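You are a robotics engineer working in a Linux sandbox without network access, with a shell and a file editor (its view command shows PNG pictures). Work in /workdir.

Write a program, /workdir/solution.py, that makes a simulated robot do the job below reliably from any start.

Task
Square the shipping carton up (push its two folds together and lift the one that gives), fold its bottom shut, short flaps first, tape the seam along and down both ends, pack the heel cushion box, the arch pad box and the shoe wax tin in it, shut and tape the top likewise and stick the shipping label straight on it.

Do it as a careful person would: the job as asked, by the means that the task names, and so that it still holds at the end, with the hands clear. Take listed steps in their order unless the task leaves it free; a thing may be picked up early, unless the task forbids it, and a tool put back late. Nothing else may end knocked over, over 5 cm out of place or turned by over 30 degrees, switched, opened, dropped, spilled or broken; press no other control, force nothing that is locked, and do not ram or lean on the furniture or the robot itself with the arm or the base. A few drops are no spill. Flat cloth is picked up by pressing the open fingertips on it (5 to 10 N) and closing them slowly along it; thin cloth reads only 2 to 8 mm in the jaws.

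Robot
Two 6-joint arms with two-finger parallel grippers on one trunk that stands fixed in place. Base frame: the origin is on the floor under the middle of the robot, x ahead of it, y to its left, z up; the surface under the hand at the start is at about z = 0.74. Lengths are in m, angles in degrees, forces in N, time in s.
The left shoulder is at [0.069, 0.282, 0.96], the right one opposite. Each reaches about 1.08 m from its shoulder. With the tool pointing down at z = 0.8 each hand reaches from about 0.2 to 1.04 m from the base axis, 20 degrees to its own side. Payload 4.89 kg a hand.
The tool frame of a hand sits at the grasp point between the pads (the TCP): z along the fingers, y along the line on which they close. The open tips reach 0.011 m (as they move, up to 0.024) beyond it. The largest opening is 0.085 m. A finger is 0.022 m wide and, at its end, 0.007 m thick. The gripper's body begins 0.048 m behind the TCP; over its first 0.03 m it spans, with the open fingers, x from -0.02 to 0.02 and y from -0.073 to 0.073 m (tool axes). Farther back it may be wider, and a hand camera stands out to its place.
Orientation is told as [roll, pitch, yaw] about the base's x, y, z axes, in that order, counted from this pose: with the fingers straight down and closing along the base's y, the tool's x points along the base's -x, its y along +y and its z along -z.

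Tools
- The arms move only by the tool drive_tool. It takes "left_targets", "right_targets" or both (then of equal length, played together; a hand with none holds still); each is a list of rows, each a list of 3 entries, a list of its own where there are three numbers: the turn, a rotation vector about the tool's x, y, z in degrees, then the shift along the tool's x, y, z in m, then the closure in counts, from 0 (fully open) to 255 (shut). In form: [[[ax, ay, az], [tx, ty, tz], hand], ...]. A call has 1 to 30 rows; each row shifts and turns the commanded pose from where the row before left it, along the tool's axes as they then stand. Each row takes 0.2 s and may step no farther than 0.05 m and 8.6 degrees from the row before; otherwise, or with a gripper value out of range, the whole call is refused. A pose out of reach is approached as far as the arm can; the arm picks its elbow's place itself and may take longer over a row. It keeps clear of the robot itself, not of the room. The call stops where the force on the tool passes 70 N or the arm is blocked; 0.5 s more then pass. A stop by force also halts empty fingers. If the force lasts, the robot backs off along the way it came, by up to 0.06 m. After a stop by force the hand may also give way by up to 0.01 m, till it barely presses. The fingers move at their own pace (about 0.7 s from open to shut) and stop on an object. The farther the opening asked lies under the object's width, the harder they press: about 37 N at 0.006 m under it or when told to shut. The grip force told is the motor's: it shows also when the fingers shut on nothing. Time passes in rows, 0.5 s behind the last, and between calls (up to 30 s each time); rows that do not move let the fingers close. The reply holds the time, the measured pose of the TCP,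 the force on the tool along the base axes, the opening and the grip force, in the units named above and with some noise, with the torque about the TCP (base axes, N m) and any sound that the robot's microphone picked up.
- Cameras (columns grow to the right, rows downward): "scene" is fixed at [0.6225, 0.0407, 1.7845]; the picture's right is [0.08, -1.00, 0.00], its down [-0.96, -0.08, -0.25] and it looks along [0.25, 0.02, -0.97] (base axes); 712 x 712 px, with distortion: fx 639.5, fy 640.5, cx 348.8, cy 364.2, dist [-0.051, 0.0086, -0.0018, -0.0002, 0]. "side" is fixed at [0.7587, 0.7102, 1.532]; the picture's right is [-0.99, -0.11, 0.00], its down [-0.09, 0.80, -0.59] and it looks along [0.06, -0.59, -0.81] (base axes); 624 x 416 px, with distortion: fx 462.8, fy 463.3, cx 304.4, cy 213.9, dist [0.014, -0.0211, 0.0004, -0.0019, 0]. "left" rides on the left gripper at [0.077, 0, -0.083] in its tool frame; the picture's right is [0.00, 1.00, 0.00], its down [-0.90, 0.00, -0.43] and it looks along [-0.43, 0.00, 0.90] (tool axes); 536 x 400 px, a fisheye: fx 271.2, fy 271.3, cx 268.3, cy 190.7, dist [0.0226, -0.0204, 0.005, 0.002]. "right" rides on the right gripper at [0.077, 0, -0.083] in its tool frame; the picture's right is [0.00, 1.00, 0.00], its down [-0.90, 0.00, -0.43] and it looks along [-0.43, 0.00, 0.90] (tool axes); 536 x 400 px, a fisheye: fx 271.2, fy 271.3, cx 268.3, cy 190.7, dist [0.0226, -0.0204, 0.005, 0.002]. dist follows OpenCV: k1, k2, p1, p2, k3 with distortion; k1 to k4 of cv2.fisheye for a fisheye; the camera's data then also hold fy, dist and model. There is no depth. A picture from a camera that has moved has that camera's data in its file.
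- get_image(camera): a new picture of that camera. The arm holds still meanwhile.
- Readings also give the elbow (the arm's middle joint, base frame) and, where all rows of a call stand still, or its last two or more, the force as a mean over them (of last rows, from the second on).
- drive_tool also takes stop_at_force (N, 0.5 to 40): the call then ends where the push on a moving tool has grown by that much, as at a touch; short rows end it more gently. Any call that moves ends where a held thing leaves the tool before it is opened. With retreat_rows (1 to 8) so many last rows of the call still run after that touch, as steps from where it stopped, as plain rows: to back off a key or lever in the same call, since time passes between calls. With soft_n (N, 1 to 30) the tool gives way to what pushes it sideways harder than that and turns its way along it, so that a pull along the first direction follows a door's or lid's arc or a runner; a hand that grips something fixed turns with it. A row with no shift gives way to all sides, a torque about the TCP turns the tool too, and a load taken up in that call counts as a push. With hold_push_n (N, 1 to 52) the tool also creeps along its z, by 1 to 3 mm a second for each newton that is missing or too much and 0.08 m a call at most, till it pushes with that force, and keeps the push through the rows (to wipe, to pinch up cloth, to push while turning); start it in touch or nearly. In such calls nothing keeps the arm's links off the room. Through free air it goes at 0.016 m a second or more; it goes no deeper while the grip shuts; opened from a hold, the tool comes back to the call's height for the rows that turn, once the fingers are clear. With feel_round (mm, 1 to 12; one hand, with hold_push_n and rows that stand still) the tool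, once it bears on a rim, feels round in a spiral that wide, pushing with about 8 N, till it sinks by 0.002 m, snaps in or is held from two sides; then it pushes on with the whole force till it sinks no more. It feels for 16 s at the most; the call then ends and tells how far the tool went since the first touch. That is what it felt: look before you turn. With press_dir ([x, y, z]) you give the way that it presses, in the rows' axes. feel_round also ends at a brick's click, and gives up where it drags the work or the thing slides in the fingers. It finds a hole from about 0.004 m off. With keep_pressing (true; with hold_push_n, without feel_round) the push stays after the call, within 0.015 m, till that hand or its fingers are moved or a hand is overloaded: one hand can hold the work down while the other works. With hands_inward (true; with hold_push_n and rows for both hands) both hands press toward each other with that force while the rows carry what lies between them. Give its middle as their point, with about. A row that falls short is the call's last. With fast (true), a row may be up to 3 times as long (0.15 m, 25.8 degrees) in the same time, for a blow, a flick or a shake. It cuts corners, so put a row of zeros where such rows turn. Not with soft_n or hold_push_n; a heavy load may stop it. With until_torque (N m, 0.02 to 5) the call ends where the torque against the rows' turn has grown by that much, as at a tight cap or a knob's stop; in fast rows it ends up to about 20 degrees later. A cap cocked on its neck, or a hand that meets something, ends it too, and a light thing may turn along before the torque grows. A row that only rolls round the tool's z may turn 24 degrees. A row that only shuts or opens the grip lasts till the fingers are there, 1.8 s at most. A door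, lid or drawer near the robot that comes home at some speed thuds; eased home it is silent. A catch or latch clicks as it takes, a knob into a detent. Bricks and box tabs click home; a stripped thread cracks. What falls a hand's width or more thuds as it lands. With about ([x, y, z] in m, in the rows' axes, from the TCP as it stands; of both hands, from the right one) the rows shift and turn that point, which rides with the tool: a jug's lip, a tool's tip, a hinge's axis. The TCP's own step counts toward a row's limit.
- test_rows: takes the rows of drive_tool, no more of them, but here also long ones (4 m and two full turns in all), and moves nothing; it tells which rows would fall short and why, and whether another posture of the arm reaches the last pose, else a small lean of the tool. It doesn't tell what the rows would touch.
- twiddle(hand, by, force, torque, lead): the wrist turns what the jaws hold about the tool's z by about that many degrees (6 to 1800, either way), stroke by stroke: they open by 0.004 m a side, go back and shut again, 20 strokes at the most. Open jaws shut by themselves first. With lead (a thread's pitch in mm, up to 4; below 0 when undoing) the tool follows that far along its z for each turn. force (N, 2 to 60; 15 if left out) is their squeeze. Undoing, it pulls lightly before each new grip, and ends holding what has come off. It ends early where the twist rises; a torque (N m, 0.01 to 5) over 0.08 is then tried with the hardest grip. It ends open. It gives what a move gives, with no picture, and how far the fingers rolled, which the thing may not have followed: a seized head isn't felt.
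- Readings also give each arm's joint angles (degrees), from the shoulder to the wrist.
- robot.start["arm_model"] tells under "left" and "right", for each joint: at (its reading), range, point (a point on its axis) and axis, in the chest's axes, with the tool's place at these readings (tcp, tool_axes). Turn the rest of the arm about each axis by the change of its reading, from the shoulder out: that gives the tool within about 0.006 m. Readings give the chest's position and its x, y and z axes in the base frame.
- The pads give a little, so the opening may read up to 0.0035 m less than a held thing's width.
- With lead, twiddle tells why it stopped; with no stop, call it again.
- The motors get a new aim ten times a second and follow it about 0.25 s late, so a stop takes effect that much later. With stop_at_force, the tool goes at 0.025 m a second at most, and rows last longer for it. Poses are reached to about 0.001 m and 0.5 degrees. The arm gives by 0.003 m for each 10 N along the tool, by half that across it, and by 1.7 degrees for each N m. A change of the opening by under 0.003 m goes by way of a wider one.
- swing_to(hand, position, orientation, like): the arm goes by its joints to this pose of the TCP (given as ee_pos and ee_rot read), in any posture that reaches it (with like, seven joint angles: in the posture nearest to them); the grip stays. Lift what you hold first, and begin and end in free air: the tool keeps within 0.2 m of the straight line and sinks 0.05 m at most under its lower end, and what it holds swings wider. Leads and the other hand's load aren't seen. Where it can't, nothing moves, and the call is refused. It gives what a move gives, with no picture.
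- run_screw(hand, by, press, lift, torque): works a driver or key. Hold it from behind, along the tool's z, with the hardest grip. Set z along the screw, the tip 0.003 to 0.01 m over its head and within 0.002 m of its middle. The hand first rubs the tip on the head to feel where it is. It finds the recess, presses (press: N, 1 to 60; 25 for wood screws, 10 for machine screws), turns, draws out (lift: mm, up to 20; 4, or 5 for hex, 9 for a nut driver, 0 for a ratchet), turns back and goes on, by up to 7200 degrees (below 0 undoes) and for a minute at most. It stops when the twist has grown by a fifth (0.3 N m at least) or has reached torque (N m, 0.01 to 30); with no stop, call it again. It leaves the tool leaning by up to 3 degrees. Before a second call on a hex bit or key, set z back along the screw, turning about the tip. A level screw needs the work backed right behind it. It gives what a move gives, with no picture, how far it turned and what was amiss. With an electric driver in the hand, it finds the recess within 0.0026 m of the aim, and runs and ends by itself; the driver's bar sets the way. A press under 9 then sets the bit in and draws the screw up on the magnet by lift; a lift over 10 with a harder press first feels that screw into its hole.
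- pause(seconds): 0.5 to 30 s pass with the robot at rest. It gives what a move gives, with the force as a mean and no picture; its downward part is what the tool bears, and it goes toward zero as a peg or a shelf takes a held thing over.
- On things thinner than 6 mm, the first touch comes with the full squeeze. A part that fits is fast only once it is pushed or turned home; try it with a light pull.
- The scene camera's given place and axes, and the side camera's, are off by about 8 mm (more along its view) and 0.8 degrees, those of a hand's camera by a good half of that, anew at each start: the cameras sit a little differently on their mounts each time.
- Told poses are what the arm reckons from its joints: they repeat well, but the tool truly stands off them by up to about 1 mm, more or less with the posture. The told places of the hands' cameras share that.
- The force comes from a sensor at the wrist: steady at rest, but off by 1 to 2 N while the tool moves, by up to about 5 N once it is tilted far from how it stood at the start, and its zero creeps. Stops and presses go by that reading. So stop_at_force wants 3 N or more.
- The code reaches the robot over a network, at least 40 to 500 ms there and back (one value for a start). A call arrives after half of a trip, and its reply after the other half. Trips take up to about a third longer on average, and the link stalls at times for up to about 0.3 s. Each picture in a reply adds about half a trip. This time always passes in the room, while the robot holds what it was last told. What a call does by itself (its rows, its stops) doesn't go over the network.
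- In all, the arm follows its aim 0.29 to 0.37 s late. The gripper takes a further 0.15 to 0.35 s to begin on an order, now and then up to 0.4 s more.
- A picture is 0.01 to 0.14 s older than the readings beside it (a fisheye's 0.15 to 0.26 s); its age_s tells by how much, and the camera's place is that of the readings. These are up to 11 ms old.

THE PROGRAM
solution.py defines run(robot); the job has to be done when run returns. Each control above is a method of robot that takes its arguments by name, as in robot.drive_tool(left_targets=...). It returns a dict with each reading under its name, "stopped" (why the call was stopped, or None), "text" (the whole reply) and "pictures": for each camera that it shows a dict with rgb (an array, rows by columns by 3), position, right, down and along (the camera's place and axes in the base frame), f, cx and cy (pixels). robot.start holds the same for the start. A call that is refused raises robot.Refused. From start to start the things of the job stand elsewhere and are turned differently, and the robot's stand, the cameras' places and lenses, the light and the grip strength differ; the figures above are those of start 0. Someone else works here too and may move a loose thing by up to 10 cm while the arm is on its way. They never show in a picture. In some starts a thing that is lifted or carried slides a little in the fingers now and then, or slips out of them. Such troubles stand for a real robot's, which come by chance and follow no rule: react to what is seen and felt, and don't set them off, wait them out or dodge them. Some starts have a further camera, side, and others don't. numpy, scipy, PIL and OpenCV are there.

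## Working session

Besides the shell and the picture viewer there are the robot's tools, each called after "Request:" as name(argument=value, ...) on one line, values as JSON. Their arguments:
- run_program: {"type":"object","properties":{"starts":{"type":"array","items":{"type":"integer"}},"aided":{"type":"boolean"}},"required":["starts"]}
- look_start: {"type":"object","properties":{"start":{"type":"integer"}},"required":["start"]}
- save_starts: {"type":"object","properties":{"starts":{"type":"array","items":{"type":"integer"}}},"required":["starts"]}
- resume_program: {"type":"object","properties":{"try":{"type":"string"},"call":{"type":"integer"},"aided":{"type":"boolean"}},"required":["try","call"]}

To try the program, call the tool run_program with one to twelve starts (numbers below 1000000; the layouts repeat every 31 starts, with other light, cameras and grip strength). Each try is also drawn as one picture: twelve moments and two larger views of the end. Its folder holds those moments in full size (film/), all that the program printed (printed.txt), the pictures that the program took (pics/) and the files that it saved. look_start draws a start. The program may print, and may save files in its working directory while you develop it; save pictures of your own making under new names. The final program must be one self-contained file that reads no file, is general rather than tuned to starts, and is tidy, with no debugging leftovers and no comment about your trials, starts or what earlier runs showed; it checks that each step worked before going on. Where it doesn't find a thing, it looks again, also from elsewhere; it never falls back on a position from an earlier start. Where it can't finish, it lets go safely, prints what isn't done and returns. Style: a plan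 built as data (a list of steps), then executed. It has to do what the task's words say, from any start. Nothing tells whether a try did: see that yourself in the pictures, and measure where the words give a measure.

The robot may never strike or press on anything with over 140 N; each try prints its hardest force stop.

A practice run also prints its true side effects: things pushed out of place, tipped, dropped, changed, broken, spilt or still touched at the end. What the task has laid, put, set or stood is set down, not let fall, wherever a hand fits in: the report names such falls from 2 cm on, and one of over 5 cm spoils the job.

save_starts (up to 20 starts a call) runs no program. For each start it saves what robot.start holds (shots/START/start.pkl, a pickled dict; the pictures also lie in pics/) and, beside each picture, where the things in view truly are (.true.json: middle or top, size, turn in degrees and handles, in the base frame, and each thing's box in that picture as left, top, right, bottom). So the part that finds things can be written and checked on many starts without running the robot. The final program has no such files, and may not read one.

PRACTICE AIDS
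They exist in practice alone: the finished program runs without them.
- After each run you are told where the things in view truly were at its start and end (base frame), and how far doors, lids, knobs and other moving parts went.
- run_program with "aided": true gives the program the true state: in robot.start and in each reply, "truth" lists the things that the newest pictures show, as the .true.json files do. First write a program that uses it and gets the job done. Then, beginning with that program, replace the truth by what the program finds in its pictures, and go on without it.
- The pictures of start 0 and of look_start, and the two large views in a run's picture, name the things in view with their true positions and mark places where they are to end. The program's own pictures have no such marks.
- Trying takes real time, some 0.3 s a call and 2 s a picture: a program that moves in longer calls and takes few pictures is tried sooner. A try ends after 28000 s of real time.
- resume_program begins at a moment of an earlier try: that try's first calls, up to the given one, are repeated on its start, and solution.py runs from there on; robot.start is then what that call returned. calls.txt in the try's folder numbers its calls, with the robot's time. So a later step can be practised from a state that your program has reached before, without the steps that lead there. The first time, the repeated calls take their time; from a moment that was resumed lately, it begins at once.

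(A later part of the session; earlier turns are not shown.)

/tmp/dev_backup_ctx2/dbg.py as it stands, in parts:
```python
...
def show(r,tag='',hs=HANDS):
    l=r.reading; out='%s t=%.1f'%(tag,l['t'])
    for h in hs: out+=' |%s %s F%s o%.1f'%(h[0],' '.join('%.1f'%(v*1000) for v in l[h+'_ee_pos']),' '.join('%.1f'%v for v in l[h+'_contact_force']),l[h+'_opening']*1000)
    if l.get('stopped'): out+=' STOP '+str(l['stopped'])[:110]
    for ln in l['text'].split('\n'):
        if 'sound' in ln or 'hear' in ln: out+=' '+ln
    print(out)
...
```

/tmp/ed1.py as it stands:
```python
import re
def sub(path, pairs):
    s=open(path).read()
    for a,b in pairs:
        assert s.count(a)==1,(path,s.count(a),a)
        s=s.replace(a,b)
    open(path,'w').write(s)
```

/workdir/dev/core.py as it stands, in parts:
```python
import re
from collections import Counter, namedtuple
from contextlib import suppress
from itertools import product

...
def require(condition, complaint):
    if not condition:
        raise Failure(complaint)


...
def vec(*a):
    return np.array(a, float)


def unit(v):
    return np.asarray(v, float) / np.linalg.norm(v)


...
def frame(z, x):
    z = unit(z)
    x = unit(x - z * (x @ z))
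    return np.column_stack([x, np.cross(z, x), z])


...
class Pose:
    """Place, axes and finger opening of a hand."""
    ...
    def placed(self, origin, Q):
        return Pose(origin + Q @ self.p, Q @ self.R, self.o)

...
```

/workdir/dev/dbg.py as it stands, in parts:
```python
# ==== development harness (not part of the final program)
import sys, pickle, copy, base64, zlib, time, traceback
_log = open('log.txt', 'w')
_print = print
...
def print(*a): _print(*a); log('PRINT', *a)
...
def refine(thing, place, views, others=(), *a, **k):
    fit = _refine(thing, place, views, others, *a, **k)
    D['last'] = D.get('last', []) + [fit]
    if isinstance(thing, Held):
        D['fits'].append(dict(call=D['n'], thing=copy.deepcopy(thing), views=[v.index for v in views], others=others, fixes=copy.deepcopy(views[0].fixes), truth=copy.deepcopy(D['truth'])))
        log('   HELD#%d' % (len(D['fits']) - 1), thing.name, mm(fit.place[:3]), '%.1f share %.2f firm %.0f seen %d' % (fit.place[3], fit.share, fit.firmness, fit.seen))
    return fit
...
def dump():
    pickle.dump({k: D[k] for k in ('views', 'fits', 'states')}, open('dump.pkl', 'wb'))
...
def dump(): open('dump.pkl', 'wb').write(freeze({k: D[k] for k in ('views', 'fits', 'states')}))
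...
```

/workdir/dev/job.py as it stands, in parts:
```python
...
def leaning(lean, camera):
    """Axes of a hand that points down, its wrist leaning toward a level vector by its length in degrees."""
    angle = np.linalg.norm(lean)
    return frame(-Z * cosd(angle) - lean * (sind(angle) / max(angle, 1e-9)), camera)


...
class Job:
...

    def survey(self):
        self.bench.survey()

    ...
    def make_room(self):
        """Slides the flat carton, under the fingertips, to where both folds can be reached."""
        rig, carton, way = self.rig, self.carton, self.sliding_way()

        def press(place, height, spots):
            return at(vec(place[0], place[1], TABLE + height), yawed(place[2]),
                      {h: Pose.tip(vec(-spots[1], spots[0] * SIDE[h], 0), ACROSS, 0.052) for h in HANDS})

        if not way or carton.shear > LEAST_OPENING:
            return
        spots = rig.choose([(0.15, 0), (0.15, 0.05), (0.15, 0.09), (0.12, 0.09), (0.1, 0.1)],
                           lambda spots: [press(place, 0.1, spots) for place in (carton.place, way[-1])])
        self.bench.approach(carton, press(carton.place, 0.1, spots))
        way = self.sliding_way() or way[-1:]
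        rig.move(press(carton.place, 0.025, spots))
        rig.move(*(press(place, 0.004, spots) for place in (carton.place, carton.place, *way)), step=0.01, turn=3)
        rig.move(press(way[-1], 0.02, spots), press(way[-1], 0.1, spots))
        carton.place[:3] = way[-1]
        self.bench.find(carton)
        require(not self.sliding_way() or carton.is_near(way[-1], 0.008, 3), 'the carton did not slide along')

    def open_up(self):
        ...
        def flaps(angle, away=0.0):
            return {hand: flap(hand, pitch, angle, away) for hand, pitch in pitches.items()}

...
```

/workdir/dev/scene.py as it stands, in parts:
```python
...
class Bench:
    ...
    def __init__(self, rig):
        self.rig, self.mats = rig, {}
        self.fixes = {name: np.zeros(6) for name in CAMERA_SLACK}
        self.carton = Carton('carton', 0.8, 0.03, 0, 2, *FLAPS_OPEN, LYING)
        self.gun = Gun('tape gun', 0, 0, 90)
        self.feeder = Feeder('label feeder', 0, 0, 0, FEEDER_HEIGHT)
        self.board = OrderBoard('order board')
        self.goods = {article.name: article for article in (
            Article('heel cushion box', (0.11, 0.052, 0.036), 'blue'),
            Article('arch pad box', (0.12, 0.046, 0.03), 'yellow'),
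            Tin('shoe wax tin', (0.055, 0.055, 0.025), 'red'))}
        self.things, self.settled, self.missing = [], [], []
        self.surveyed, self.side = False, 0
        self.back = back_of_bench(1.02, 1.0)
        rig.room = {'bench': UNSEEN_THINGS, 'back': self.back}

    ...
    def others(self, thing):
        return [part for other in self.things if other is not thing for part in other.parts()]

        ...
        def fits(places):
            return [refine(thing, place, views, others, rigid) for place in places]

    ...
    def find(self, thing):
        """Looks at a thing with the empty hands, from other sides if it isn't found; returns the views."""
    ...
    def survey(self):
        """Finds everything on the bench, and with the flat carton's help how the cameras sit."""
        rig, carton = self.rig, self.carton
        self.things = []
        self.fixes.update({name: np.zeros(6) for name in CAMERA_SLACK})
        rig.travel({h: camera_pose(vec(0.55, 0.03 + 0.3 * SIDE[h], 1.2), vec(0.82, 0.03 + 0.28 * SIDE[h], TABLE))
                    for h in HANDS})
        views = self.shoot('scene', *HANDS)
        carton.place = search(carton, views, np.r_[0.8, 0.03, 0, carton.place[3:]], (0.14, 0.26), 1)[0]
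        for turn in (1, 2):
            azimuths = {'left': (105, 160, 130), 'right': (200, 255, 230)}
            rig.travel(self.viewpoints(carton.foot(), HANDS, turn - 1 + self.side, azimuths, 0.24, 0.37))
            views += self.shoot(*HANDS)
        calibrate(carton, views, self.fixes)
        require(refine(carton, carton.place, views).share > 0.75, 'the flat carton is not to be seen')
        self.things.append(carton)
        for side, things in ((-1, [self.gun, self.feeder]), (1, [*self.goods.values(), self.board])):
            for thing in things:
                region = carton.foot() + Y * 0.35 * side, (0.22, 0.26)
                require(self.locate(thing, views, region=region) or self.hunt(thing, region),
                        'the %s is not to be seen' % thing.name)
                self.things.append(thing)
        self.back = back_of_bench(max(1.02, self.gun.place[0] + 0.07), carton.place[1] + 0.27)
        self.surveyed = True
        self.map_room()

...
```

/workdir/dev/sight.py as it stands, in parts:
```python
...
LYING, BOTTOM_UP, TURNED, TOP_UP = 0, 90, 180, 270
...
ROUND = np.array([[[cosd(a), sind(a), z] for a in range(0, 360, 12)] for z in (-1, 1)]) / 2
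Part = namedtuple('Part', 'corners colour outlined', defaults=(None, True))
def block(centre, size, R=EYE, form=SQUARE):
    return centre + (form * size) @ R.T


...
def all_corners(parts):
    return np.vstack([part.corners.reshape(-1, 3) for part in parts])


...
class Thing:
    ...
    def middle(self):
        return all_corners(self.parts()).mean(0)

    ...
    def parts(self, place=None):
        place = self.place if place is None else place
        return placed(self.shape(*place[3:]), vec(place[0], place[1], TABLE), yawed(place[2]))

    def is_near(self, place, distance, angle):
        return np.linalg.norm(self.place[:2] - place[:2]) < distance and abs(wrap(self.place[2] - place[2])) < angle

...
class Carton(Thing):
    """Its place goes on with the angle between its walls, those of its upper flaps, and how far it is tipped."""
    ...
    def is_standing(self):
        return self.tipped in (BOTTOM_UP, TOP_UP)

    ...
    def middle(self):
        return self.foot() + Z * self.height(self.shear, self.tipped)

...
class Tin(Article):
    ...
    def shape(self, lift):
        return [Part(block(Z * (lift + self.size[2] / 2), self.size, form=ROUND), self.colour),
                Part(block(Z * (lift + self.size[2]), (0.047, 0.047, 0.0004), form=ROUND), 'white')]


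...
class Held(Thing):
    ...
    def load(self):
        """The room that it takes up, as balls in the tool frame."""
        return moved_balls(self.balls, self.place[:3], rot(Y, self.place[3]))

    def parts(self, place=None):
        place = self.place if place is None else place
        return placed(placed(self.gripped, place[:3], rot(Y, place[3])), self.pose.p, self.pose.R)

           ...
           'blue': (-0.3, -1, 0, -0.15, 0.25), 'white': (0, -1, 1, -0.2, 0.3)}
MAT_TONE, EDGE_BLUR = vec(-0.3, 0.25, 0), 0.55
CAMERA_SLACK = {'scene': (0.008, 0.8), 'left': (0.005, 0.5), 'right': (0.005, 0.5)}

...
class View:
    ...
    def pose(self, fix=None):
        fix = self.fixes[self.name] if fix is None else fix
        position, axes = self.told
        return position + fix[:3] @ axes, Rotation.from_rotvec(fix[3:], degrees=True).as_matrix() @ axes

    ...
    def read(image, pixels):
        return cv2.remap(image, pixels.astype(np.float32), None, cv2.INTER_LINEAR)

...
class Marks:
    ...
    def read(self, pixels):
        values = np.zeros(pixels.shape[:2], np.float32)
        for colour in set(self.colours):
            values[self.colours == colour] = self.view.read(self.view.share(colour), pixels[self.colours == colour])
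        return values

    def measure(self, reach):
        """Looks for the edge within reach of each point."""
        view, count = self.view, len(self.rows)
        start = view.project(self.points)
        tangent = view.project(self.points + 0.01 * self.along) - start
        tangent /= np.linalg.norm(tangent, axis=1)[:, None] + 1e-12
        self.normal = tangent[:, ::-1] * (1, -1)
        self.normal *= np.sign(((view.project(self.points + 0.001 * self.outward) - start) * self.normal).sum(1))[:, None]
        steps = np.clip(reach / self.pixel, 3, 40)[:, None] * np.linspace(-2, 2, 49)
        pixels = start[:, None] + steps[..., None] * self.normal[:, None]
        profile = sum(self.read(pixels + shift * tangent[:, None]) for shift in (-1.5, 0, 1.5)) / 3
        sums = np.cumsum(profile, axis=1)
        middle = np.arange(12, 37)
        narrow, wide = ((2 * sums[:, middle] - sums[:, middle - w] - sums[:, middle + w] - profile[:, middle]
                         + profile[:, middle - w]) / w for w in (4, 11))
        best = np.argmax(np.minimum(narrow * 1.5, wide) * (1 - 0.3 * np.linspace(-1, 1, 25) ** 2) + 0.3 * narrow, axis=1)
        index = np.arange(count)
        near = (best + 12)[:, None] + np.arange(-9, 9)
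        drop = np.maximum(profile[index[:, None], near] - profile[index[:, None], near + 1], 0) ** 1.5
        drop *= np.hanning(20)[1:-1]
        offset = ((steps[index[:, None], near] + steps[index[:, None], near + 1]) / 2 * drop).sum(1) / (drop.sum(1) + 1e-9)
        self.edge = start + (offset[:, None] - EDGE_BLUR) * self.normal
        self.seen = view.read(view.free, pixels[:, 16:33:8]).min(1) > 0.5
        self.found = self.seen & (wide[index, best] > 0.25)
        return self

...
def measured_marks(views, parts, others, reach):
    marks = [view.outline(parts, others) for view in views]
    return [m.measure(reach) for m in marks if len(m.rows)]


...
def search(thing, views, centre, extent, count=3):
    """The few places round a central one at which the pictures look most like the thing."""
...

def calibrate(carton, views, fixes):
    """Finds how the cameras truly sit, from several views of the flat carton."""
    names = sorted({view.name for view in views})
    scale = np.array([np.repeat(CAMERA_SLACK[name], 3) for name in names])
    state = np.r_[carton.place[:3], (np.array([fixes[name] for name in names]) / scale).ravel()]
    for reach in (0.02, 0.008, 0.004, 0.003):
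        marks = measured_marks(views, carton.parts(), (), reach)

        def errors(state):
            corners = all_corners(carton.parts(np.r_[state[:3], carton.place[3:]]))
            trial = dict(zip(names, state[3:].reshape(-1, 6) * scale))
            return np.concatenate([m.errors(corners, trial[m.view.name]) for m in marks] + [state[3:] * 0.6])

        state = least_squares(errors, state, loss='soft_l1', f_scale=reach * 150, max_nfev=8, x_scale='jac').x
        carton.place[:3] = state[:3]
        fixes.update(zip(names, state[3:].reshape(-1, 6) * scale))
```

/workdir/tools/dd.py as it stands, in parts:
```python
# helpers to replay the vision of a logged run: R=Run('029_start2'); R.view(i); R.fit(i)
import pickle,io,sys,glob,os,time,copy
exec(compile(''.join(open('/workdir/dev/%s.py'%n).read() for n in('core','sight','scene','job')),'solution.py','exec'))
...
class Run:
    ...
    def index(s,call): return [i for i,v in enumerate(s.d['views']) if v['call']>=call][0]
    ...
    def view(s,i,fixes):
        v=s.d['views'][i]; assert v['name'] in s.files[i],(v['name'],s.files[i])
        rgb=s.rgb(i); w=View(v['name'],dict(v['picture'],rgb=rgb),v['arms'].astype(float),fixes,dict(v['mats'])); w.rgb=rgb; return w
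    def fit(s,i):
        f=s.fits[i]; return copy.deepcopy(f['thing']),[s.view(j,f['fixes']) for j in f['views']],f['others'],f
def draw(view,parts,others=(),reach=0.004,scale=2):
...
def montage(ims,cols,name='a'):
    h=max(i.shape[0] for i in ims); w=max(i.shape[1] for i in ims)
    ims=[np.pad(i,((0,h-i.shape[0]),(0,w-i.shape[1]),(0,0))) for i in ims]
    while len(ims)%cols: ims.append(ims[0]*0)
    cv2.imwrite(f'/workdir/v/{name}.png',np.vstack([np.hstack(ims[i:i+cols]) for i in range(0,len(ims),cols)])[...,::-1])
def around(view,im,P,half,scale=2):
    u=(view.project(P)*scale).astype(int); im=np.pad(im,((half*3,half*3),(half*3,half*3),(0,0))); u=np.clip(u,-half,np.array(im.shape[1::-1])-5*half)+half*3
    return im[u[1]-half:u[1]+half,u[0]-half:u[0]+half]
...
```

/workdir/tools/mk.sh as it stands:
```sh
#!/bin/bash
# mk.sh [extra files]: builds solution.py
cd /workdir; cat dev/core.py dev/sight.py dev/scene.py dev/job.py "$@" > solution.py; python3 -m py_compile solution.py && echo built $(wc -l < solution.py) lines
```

```bash
cd /workdir; cat > /tmp/e.py <<'EOF'
exec(open('/tmp/ed1.py').read().split('\nsub(')[0])
s=open('dev/sight.py').read()
i=s.index('def calibrate(')
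s=s[:i]+'''def calibrate(sightings, fixes):
    """Finds how the cameras truly sit. A sighting is a model of the carton, some views of it and what else they show."""
    scale = np.array([np.repeat(CAMERA_SLACK[name], 3) for name in fixes])
    first = np.array([carton.place for carton, _, _ in sightings])

    def unpacked(state):
        offsets = np.pad(state[scale.size:].reshape(-1, 6) * (0.05, 0.05, 30, 5, 10, 10), ((0, 0), (0, 1)))
        return dict(zip(fixes, state[:scale.size].reshape(-1, 6) * scale)), first + offsets

    def errors(state):
        trial, places = unpacked(state)
        corners = [all_corners(carton.parts(place)) for (carton, _, _), place in zip(sightings, places)]
        pixels = np.concatenate([m.errors(c, trial[m.view.name]) for c, some in zip(corners, marks) for m in some])
        return np.r_[pixels / (1 + (pixels / (300 * reach)) ** 2) ** 0.25, 2 * state]

    state = np.r_[(np.array(list(fixes.values())) / scale).ravel(), np.zeros(6 * len(sightings))]
    for reach in (0.02, 0.008, 0.004, 0.003):
        marks = [measured_marks(views, carton.parts(), others, reach) for carton, views, others in sightings]
        state = least_squares(errors, state, max_nfev=8, x_scale='jac').x
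        trial, places = unpacked(state)
        fixes.update(trial)
        for (carton, _, _), place in zip(sightings, places):
            carton.place = place
'''
open('dev/sight.py','w').write(s)
sub('dev/scene.py',[("        calibrate(carton, views, self.fixes)\n","        self.sightings = []\n        self.calibrate(views)\n"),
("        self.things, self.settled, self.missing = [], [], []\n","        self.things, self.settled, self.missing, self.sightings = [], [], [], []\n"),
("    def survey(self):\n",'''    def calibrate(self, views):
        """Adds views of the carton, as it stands now, to those that tell how the cameras sit."""
        model = copy(self.carton)
        self.sightings.append((model, views, self.others(self.carton)))
        calibrate(self.sightings, self.fixes)
        self.carton.place = model.place.copy()

    def survey(self):
'''),
])
sub('dev/core.py',[("from itertools","from copy import copy\nfrom itertools")])
sub('dev/job.py',[("""        self.bench.find(carton)
        require(carton.tipped == tipped and carton.is_near(goal, 0.035, 9), 'the carton did not go along')
""","""        views = self.bench.find(carton)
        require(carton.tipped == tipped and carton.is_near(goal, 0.035, 9), 'the carton did not go along')
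        if tipped == BOTTOM_UP and carton.flaps.max() < 20:
            self.bench.calibrate(views)
""")])
EOF
python3 /tmp/e.py
sed -i 's/^import sys, pickle, copy, base64/import sys, pickle, base64/; s/copy\.deepcopy/deepcopy/g; s/^_log = open/from copy import deepcopy\n_log = open/' dev/dbg.py
sed -i 's/^import pickle,io,sys,glob,os,time,copy/import pickle,io,sys,glob,os,time\nfrom copy import deepcopy/; s/copy\.deepcopy/deepcopy/g' tools/dd.py
grep -n "copy\|calibrate" tools/dry2.py
cat > /tmp/cal3.py <<'EOF'
exec(open('/workdir/tools/dd.py').read())
def conv(th):
    th.elsewhere=[]
    if isinstance(th,Carton) and len(th.place)==6: th.place=np.r_[th.place,th.__dict__.pop('tipped',0)]
names=['left','right','scene']
F=lambda fx:' | '.join(n[0]+' '+' '.join('%.1f'%v for v in fx[n][:3]*1000)+' / '+' '.join('%.2f'%v for v in fx[n][3:]) for n in names)
for run in ('029_start0','029_start2','029_start3','029_start22'):
    R=Run(run); fixes={n:np.zeros(6) for n in CAMERA_SLACK}; S=[]
    for i,f in enumerate(R.fits):
        if isinstance(f['thing'],Carton) and f.get('true') is not None:
            th=deepcopy(f['thing']); conv(th); th.place[:6]=f['true'][:6]
            if np.isnan(th.place).any(): continue
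            S.append((th,[R.view(j,fixes) for j in f['views']],f['others'],f['args'][1].get('rigid',False),i))
    sv=[R.view(j,fixes) for j in range(7)]
    c0=Carton('carton',0.8,0.03,0,2,0,0,0); c0.place=search(c0,sv[:3],c0.place,(0.14,0.26),1)[0]
    def ev(tag):
        E=[]
        for th,v,o,rg,i in S:
            f=refine(th,th.place,v,o,rg); e=f.place-th.place; E.append((np.hypot(*e[:2])*1000,abs(e[2]),f.share))
            if f.share<0.6: print('     low',i,rg,f.share,f.seen,th.place,e[:2]*1000)
        E=np.array(E); print('  %-10s err %.1f max %.1f yaw %.2f share %.2f min %.2f  '%(tag,E[:,0].mean(),E[:,0].max(),E[:,1].mean(),E[:,2].mean(),E[:,2].min()),F(fixes),flush=True)
    G=[(c0,sv,())]; t=time.process_time(); calibrate(G,fixes); ev('flat %.1f'%(time.process_time()-t))
    for s in [s for s in S if s[0].is_standing() and not s[3]][:2]:
        G.append((deepcopy(s[0]),s[1],s[2])); t=time.process_time(); calibrate(G,fixes); print(time.process_time()-t, G[-1][0].place-s[0].place)
    ev('stand'); pickle.dump(fixes,open('/tmp/fix2_%s.pkl'%run,'wb'))
EOF
time python3 /tmp/cal3.py
```

```text
     low 67 False 0.11383928571428571 448 [ 0.7  0.   0.  90.   0.   0.  90. ] [7.8 4.9]
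  flat 1.2   err 1.4 max 9.2 yaw 0.23 share 0.82 min 0.11   l 2.0 6.1 -0.6 / -0.10 -0.13 -0.37 | r 1.9 -0.8 13.1 / 0.08 -0.31 -0.11 | s 2.9 -1.2 -3.1 / 0.35 0.35 0.34
2.537446913 [ 0.   0.  -0.2  0.   0.5  0.7  0. ]
4.012995333000001 [ 0.  -0.  -0.   0.1  0.2  0.6  0. ]
     low 67 False 0.10284463894967177 457 [ 0.7  0.   0.  90.   0.   0.  90. ] [9.7 7.8]
  stand      err 1.6 max 12.4 yaw 0.27 share 0.82 min 0.10   l 4.1 5.0 -1.2 / 0.00 0.08 -0.28 | r 2.2 -0.0 12.7 / -0.01 -0.28 -0.15 | s 3.1 -8.1 -4.2 / 0.74 0.37 0.25
  flat 1.2   err 0.8 max 2.3 yaw 0.23 share 0.86 min 0.69   l 0.7 -1.9 9.2 / 0.01 0.20 -0.12 | r -2.6 1.8 -7.6 / 0.43 -0.38 0.20 | s 3.2 -1.5 2.2 / 0.16 -0.05 -0.03
2.42071812 [ 0.  -0.  -0.1  0.   0.5  0.7  0. ]
4.108375189999997 [ 0.  -0.   0.   0.1  0.3  0.5  0. ]
  stand      err 0.8 max 2.0 yaw 0.19 share 0.88 min 0.74   l 1.8 -2.5 7.8 / 0.13 0.32 -0.10 | r -1.0 4.2 -8.7 / 0.22 -0.21 0.21 | s -0.3 -10.0 0.3 / 0.62 -0.21 -0.11
  flat 1.3   err 1.6 max 2.4 yaw 0.45 share 0.86 min 0.75   l -3.1 3.7 -5.7 / 0.11 0.18 0.40 | r 1.5 0.3 9.1 / 0.37 -0.60 -0.35 | s 2.2 0.3 5.1 / 0.68 -0.39 -0.15
2.8019981699999974 [ 0.  -0.  -0.3  0.   0.4  0.6  0. ]
4.292671138999999 [ 0.  -0.   0.1 -0.2  0.3  0.5  0. ]
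  stand      err 1.5 max 2.6 yaw 0.29 share 0.88 min 0.75   l -1.9 3.1 -6.5 / 0.19 0.29 0.44 | r 2.2 1.8 8.5 / 0.24 -0.52 -0.37 | s -4.0 -10.9 4.0 / 1.20 -0.65 -0.15
     low 23 False 0.594488188976378 508 [ 0.8  0.1 -0.5 17.4  0.   0.   0. ] [ 2.1 -0.7]
  flat 1.4   err 1.7 max 2.5 yaw 0.18 share 0.85 min 0.59   l -1.3 0.6 -2.5 / -0.38 -0.02 0.85 | r 2.2 0.8 -0.5 / -0.05 -0.22 -0.40 | s 6.5 -6.4 0.5 / -0.07 -0.52 0.50
2.8189680609999996 [ 0.   0.  -0.3 -0.1  0.2  0.9  0. ]
4.219487592 [ 0.   0.   0.2 -0.4  0.   0.4  0. ]
  stand      err 1.2 max 1.9 yaw 0.12 share 0.88 min 0.64   l -1.0 -2.6 -3.2 / -0.05 0.09 0.79 | r 1.5 1.2 -1.6 / -0.15 -0.29 -0.51 | s 8.4 -16.0 -1.3 / 0.47 -0.44 0.33
real	0m50.698s
user	1m5.120s
sys	0m0.523s
```

```bash
cd /workdir; grep -n "#6[5-8] \|#75 " runs/029_start0/log.txt | cut -c1-220; cat > /tmp/a.py <<'EOF'
exec(open('/workdir/tools/dd.py').read())
def conv(th):
    th.elsewhere=[]
    if isinstance(th,Carton) and len(th.place)==6: th.place=np.r_[th.place,th.__dict__.pop('tipped',0)]
R=Run('029_start0'); ims=[]; fx=pickle.load(open('/tmp/fix2_029_start0.pkl','rb'))
f=R.fits[67]; f['fixes']=fx
th,views,o,f=R.fit(67); conv(th); print(th.place,f['true'],f['result'],f['args']); th.place[:6]=f['true']
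for v in views: ims.append(around(v,draw(v,th.parts(),o,scale=1.5),th.middle(),250,1.5))
montage(ims,3)
EOF
python3 /tmp/a.py
```

```text
127:   HELD#65 tape gun 0.1 -0.4 1.8 0.3 share 0.95 firm 7 seen 20
133:   loc#66 carton 731.5 22.2 52.8 90.8 90.0 88.5 | sh 0.68 fm 101 n 444 fits 7 cpu 1.7 | err -0.5 -2.8 -1.3 2.4 0.1 -1.7 bbf=90 fbf=90 ftf=1 lbf=90 lw=88 rbf=90 z881 tilt90
149:   loc#67 carton 730.4 20.9 54.2 90.8 84.8 58.3 | sh 0.58 fm 70 n 316 fits 7 cpu 1.6 | err -1.6 -4.1 0.1 2.4 -5.1 -31.9 bbf=90 fbf=90 ftf=1 lbf=90 lw=88 rbf=90 z881 tilt90 BAD ->truth
154:   loc#68 carton 736.0 28.9 1.1 90.0 0.0 0.0 | sh 0.78 fm 141 n 512 fits 4 cpu 1.0 | err -1.0 -1.1 0.1 1.6 0.0 0.0 bbf=90 fbf=90 ftf=1 lbf=90 lw=88 rbf=90 z925 tilt180
160:   loc#75 carton 735.3 29.8 1.5 90.0 0.0 0.0 | sh 0.55 fm 54 n 220 fits 4 cpu 1.1 | err -1.7 -0.2 0.5 1.6 0.0 0.0 bbf=90 fbf=90 ftf=1 lbf=90 lw=88 z925 tilt180
[ 0.7  0.  52.8 90.8 90.  88.5 90. ] [ 0.7  0.   0.  90.   0.   0. ] [ 0.7  0.  54.2 90.8 84.8 58.3] ((), {'firmness': 0})
```

```bash
cd /workdir; cat > /tmp/tin.py <<'EOF'
exec(open('/workdir/tools/dd.py').read())
P=[0.052,0.045,0.025]
def shape(self,lift): return [Part(block(Z*(lift+P[2]/2),(P[0],P[0],P[2]),form=ROUND),self.colour),Part(block(Z*(lift+P[2]),(P[1],P[1],0.0004),form=ROUND),'white')]
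Tin.shape=shape
S=[];H=[];ims=[]
for run in ('029_start0','029_start2','029_start3','029_start22'):
    R=Run(run); fx=pickle.load(open('/tmp/fix2_%s.pkl'%run,'rb'))
    for i,f in enumerate(R.fits):
        if isinstance(f['thing'],Tin) and f.get('true') is not None and f['true'][1]>0.15:
            f['fixes']=fx; th,v,o,f=R.fit(i); th.place=f['true'].copy(); S.append((th,v,o,run,i))
        if isinstance(f['thing'],Held) and 'tin' in f['thing'].name:
            f['fixes']=fx; th,v,o,f=R.fit(i); H.append((th,v,f))
print(len(S),len(H))
S=S[::3]
for d,w in ((0.049,0.045),(0.052,0.045),(0.055,0.045),(0.055,0.047),(0.055,0.043),(0.052,0.043),(0.052,0.047),(0.055,0.05)):
    P[:2]=d,w; E=[]
    for th,v,o,run,i in S:
        f=refine(th,th.place,v,o); E.append((*(f.place-th.place)[:2]*1000,f.share))
    E=np.array(E); print(d,w,'bias',E[:,:2].mean(0),'rms %.1f share %.2f min %.2f'%(np.sqrt((E[:,:2]**2).sum(1).mean()),E[:,2].mean(),E[:,2].min()))
P[:2]=0.055,0.047
for th,v,o,run,i in S[:1]+S[-1:]:
    for w in v[:3]: ims.append(around(w,draw(w,th.parts(),o,scale=5),th.middle(),170,5))
for th,v,f in H[:2]: ims.append(around(v[0],draw(v[0],None,scale=1.5),th.pose.p,170,1.5))
montage(ims,4)
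print([t for n,t in H[0][2]['truth'].items() if 'tin' in n])
EOF
python3 /tmp/tin.py
```

```text
38 2
0.049 0.045 bias [0.9 0.4] rms 2.2 share 0.83 min 0.73
0.052 0.045 bias [1.  0.8] rms 2.4 share 0.77 min 0.68
0.055 0.045 bias [0.8 0.8] rms 2.2 share 0.66 min 0.58
0.055 0.047 bias [1.  0.9] rms 2.4 share 0.66 min 0.55
0.055 0.043 bias [1.1 1. ] rms 2.4 share 0.67 min 0.53
0.052 0.043 bias [1.4 0.9] rms 2.5 share 0.75 min 0.67
0.052 0.047 bias [1.3 0.9] rms 2.5 share 0.76 min 0.67
0.055 0.05 bias [1.8 1.7] rms 3.2 share 0.55 min 0.46
[{'name': 'shoe wax tin', 'centre': [0.667, 0.003, 0.977], 'size': [0.056, 0.056, 0.025], 'yaw': 141.0, 'tilt': 0, 'foot_top_z': [0.964, 0.989]}]
```

View /workdir/v/a.png

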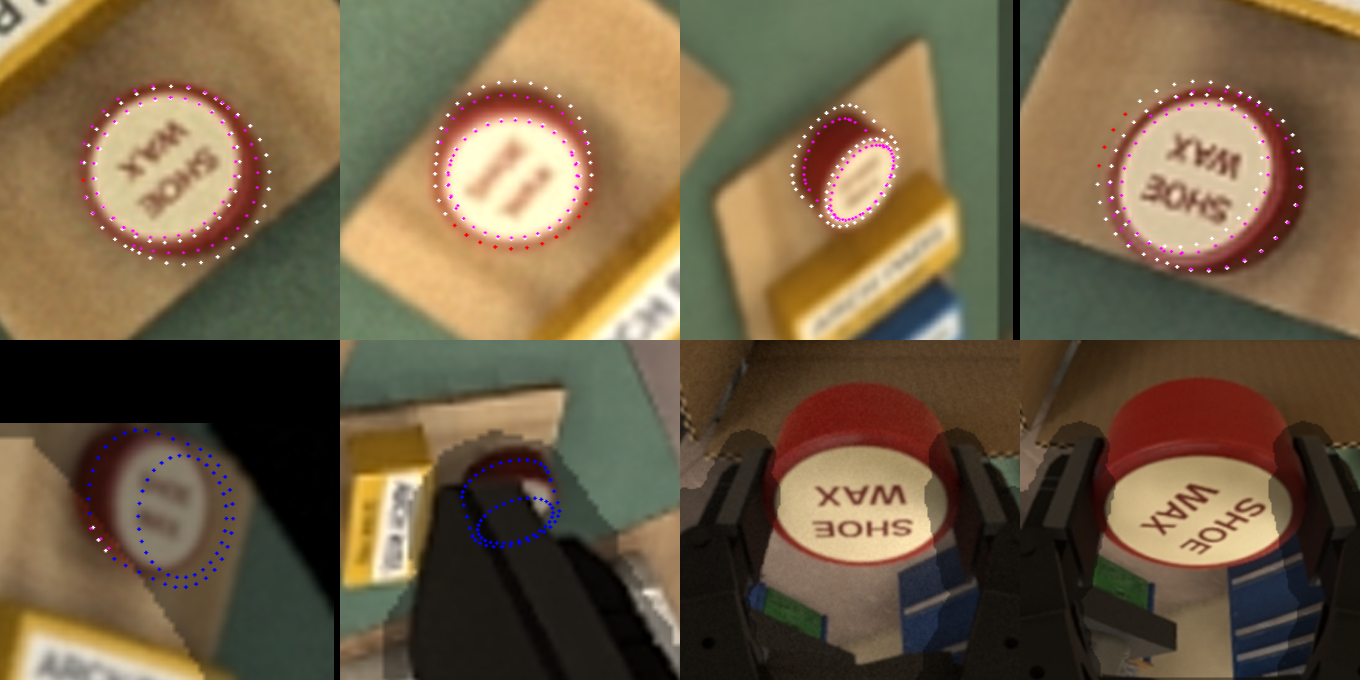

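```bash
cd /workdir; cat > /tmp/e.py <<'EOF'
exec(open('/tmp/ed1.py').read().split('\nsub(')[0])
sub('dev/sight.py',[("MAT_TONE, EDGE_BLUR = vec(-0.3, 0.25, 0), 0.55\n","MAT_TONE = vec(-0.3, 0.25, 0)\nEDGE_BLEED = defaultdict(lambda: 0.55, {'printed red': -0.8})\n"),
("        self.edge = start + (offset[:, None] - EDGE_BLUR) * self.normal\n","        self.edge = start + (offset - [EDGE_BLEED[colour] for colour in self.colours])[:, None] * self.normal\n")])
sub('dev/core.py',[("Counter, namedtuple","Counter, defaultdict, namedtuple")])
EOF
python3 /tmp/e.py
python3 - <<'EOF'
s=open('/tmp/tin.py').read()
s=s[:s.index('for d,w in')]+'''
for d,w,b,bw in ((0.056,0.047,-0.8,0.55),(0.056,0.047,-1.3,0.55),(0.056,0.047,-1.8,0.55),(0.056,0.047,-1.3,-0.3),(0.056,0.049,-1.3,-0.6),(0.056,0.045,-1.3,0.55),(0.054,0.046,-1,0.55)):
    P[:2]=d,w; E=[]; EDGE_BLEED['printed red']=b; EDGE_BLEED['white']=bw
    for th,v,o,run,i in S:
        f=refine(th,th.place,v,o); E.append((*(f.place-th.place)[:2]*1000,f.share))
    E=np.array(E); print(d,w,b,bw,'bias',E[:,:2].mean(0),'rms %.1f share %.2f min %.2f'%(np.sqrt((E[:,:2]**2).sum(1).mean()),E[:,2].mean(),E[:,2].min()),end=' ')
    for th,v,f in H:
        t=f['truth']['shoe wax tin']; tin=Tin('t',(0.056,0.056,0.025),'red'); g=Pose(Z*(0.028+0.009),leaning(-Y*lean,-Y),0) if 0 else None
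        c=th.gripped[0].corners.mean((0,1)); ax=unit(th.gripped[0].corners[1,0]-th.gripped[0].corners[0,0])
        th2=deepcopy(th); th2.gripped=placed(tin.shape(-P[2]/2),c,frame(ax,X))
        fit=refine(th2,np.zeros(4),v); cc=th2.parts(fit.place)[0].corners.mean((0,1))
        print('| held',fit.place[:3]*1000,'%.1f sh %.2f'%(fit.place[3],fit.share),'err',(cc-t['centre'])*1000,end=' ')
    print()
'''
open('/tmp/tin2.py','w').write(s)
EOF
python3 /tmp/tin2.py
```

```text
38 2
0.056 0.047 -0.8 0.55 bias [1.2 0.9] rms 2.5 share 0.84 min 0.75 | held [-2.1  2.8  5.1] 0.9 sh 0.86 err [ 1.3 -2.7 -1.5] | held [-2.1  2.   3.1] 1.1 sh 0.86 err [ 1.1 -2.4 -0.2] 
0.056 0.047 -1.3 0.55 bias [1.  0.5] rms 2.3 share 0.86 min 0.77 | held [-1.6  2.7  4.2] 1.8 sh 0.86 err [ 1.8 -2.1 -0.7] | held [-1.7  2.   2.6] 1.4 sh 0.86 err [ 1.4 -1.9  0.3] 
0.056 0.047 -1.8 0.55 bias [0.8 0.2] rms 2.1 share 0.82 min 0.72 | held [-1.2  2.7  3.6] 2.2 sh 0.86 err [ 2.1 -1.7 -0.2] | held [-1.3  2.   2.1] 1.6 sh 0.86 err [ 1.7 -1.5  0.6] 
0.056 0.047 -1.3 -0.3 bias [1.  0.5] rms 2.2 share 0.86 min 0.77 | held [-1.4  2.8  4. ] 0.7 sh 0.86 err [ 1.9 -2.1 -0.5] | held [-1.5  2.   2.5] 0.5 sh 0.86 err [ 1.4 -1.9  0.3] 
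0.056 0.049 -1.3 -0.6 bias [0.9 0.5] rms 2.2 share 0.87 min 0.77 | held [-1.6  2.7  4. ] 2.4 sh 0.88 err [ 1.9 -2.  -0.5] | held [-1.6  2.   2.2] 2.2 sh 0.88 err [ 1.6 -1.8  0.6] 
0.056 0.045 -1.3 0.55 bias [0.9 0.5] rms 2.1 share 0.86 min 0.77 | held [-1.4  2.6  3.7] 1.3 sh 0.86 err [ 1.8 -1.9 -0.2] | held [-1.4  1.9  2.5] -0.3 sh 0.86 err [ 1.3 -1.8  0.3] 
0.054 0.046 -1 0.55 bias [0.8 0.4] rms 2.1 share 0.85 min 0.74 | held [0.1 2.7 2.2] 1.9 sh 0.86 err [ 3.1 -0.6  1.1] | held [0.  1.9 0.9] 1.7 sh 0.86 err [ 2.6 -0.3  1.7] 
```

```bash
cd /workdir; sed -i "s/{'printed red': -0.8}/{'printed red': -1.3}/; s/(0.047, 0.047, 0.0004)/(0.046, 0.046, 0.0004)/" dev/sight.py; grep -n "EDGE_BLEED\|0.046, 0.046" dev/sight.py; tools/mk.sh dev/dbg.py; sed -n 1,60p tools/dry2.py; timeout 300 python3 tools/dry2.py 2 | tail -5
```

```text
143:                Part(block(Z * (lift + self.size[2]), (0.046, 0.046, 0.0004), form=ROUND), 'white')]
209:EDGE_BLEED = defaultdict(lambda: 0.55, {'printed red': -1.3})
396:        self.edge = start + (offset - [EDGE_BLEED[colour] for colour in self.colours])[:, None] * self.normal
built 1949 lines
# dry2.py starts... : kinematic dry run of the whole plan with stubbed vision
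import sys,os,time,pickle,builtins
src=''.join(open('/workdir/dev/%s.py'%n).read() for n in('core','sight','scene','job'))
exec(compile(src,'solution.py','exec'))
TR=pickle.load(open('/workdir/tools/truth2.pkl','rb')); np.set_printoptions(precision=3,suppress=True,linewidth=200)
VERB=os.environ.get('V'); LIM=float(os.environ.get('LIM',0.003))
class Fake:
    def __init__(s,st):
        s.t=0; s.n=0; s.pics=0; s.P={h:Pose(st[h+'_ee_pos'],Rotation.from_euler('xyz',st[h+'_ee_rot'],degrees=True).as_matrix()@DOWN,st[h+'_opening']) for h in HANDS}; s.job=None; s.tq=0; s.start=s.rd(); s.notes={}; s.width=None
    def rd(s):
        d={'t':s.t,'stopped':None,'text':'heard: rip, snap'}; s.tq+=0.6
        for h in HANDS:
            d[h+'_ee_pos']=s.P[h].p.tolist(); d[h+'_ee_rot']=Rotation.from_matrix(s.P[h].R@DOWN).as_euler('xyz',degrees=True).tolist(); d[h+'_opening']=s.P[h].o; d[h+'_contact_force']=[0,0,0]; d[h+'_ft_torque']=[-s.tq*.64,-s.tq*.77,0]
            if s.job and s.width and s.width[0]==h and s.P[h].o<s.width[1]: d[h+'_opening']=s.width[1]
        return d
    def pause(s,seconds): s.t+=seconds+0.3; return s.rd()
    def drive_tool(s,left_targets=None,right_targets=None,**kw):
        T={h:t for h,t in zip(HANDS,(left_targets,right_targets)) if t}; s.n+=1; n=len(next(iter(T.values()))); worst={}; rig=s.job.rig
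        f=sys._getframe().f_back; trav=False
        while f.f_code.co_name in('play','move','travel','grip','roll','approach'): trav|=f.f_code.co_name=='travel'; f=f.f_back
        for i in range(n):
            for h,t in T.items():
                a,d,g=t[i]; P=s.P[h]
                assert np.linalg.norm(d)<=0.05 and np.linalg.norm(a)<=8.6,(a,d)
                q0=joints(h,P); s.P[h]=P=Pose(P.p+P.R@d,P.R@Rotation.from_rotvec(np.radians(a)).as_matrix(),OPEN*(1-g/255)); q=joints(h,P)
                if slack(q)<-2: worst[h+' limit']=np.round(q)
                if np.abs(q-q0).max()>30: worst[h+' jump']=np.round(q-q0)
            if i%2 and i<n-1: continue
            B={h:rig.body(h,s.P[h].opened(max(s.P[h].o,s.width[1] if s.width and s.width[0]==h and rig.load[h] is not None else 0))) for h in HANDS}
            G={'arms':ball_gap(*B.values())}; G.update({h[0]+'-'+k:b.gap(B[h]) for h in T for k,b in rig.room.items()})
            for k,v in G.items():
                if k[2:]=='carton' and not trav and f.f_code.co_name not in('pack','set_down'): continue
                if k[2:]=='bench' and f.f_code.co_name in('open_up','make_room','set_square','take','set_down','put_back'): continue
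                if f.f_code.co_name in('take','set_down','put_back') and (k[2:] in('order board',) or f.f_code.co_name=='take' and k[2:]==f.f_locals['thing'].name and (n==1 or k[2]=='s')): continue
                if f.f_code.co_name=='set_down' and k[2:]=='carton': v=rig.room['carton'].gap(B[k[0]=='l' and 'left' or 'right'][lambda_(B[k[0]=='l' and 'left' or 'right'])]) if 0 else rig.room['carton'].gap((lambda b:b[b[:,2]>TABLE+0.035])(B['left' if k[0]=='l' else 'right']))
                if f.f_code.co_name=='label' and k=='r-label feeder': continue
                if v<LIM: worst[k]=round(float(min(v,worst.get(k,1))),4)
        s.t+=0.2*n+0.8
        if worst: print('   !!',s.title,'|',f.f_code.co_name,f.f_lineno,'travel' if trav else '',worst)
        r=s.rd()
        if f.f_code.co_name=='set_down' and 'stop_at_force' in kw: r['stopped']='touch'
        return r
def true_places(b,T):
    t=T['shipping carton inside']; y=t['yaw']+90; c=np.array(t['top'])+yawed(y)@vec(0.045,-0.09,0); b.carton.place[:3]=c[0],c[1],y
    ok=True
    for th,n in [(b.gun,'red tape gun'),(b.feeder,'shipping label'),(b.board,'arch pad box')]+[(g,g.name) for g in b.goods.values()]:
        t=T.get(n)
        if not t and n=='shipping label' and 'label feeder' in T: t=dict(T['label feeder']); t['centre']=np.array(t['centre'])-yawed(t['yaw']+90)@X*0.014
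        if not t: print('missing',n); ok=False; continue
        c=np.array(t['centre']); y=t['yaw']
        if th is b.gun: c=c-yawed(y)@vec(-0.1425,0.0515,0)
        if th is b.feeder: y+=90
        th.place[:3]=c[0],c[1],y; b.things.append(th)
    b.things.append(b.carton); b.back=back_of_bench(max(1.02,b.gun.place[0]+0.07),b.carton.place[1]+0.27); b.map_room(); b.surveyed=True; return ok
def shoot(self,*c): self.rig.pause(); self.rig.robot.t+=0.5*len(c); self.rig.robot.pics+=len(c); return []
Bench.shoot=shoot; Bench.locate=lambda *a,**k:True
Job.see_hold=lambda self,h: self.bench.shoot(h)
refine=lambda *a,**k: Fit(0,0,0,0)
Rig.bear_down=lambda *a: None
_take=Job.take
== start 2
   flat [ 0.788 -0.02   0.   ] -> [] work [0.735 0.025]
Traceback (most recent call last):
  File "/workdir/tools/dry2.py", line 80, in <module>
    try: step.action(job,*step.arguments)
         ~~~~~~~~~~~^^^^^^^^^^^^^^^^^^^^^
  File "solution.py", line 1360, in carry
    self.bench.calibrate(views)
    ~~~~~~~~~~~~~~~~~~~~^^^^^^^
  File "solution.py", line 1068, in calibrate
    calibrate(self.sightings, self.fixes)
    ~~~~~~~~~^^^^^^^^^^^^^^^^^^^^^^^^^^^^
  File "solution.py", line 927, in calibrate
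    state = least_squares(errors, state, max_nfev=8, x_scale='jac').x
            ~~~~~~~~~~~~~^^^^^^^^^^^^^^^^^^^^^^^^^^^^^^^^^^^^^^^^^^
    return func(*args, **kwargs)
    vector_fun = VectorFunction(
        fun_wrapped,
    ...<6 lines>...
        workers=workers
    )
    self._update_fun()
    ~~~~~~~~~~~~~~~~^^
    self.f = self.fun_wrapped(xp_copy(self.x))
             ~~~~~~~~~~~~~~~~^^^^^^^^^^^^^^^^^
    return np.atleast_1d(self.fun(x))
                         ~~~~~~~~^^^
    return self.f(x, *self.args, **self.kwargs)
           ~~~~~~^^^^^^^^^^^^^^^^^^^^^^^^^^^^^^
  File "solution.py", line 921, in errors
    pixels = np.concatenate([m.errors(c, trial[m.view.name]) for c, some in zip(corners, marks) for m in some])
ValueError: need at least one array to concatenate
```

```bash
cd /workdir; sed -i 's/^Rig.bear_down=lambda \*a: None/Rig.bear_down=Bench.calibrate=lambda *a: None/' tools/dry2.py; timeout 300 python3 tools/dry2.py 2 | tail -5; tools/mk.sh dev/dbg.py
```

```text
   flat [ 0.788 -0.02   0.   ] -> [] work [0.735 0.025]
   !! pack the heel cushion box | pack 1624  {'l-carton': -0.0}
   !! pack the heel cushion box | set_down 1480  {'l-carton': -0.0}
   !! peel the label off the feeder | peel_label 1647  {'r-label feeder': 0.0004}
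   calls 170 pics 113 sim 605 cpu 21.6
built 1949 lines
```

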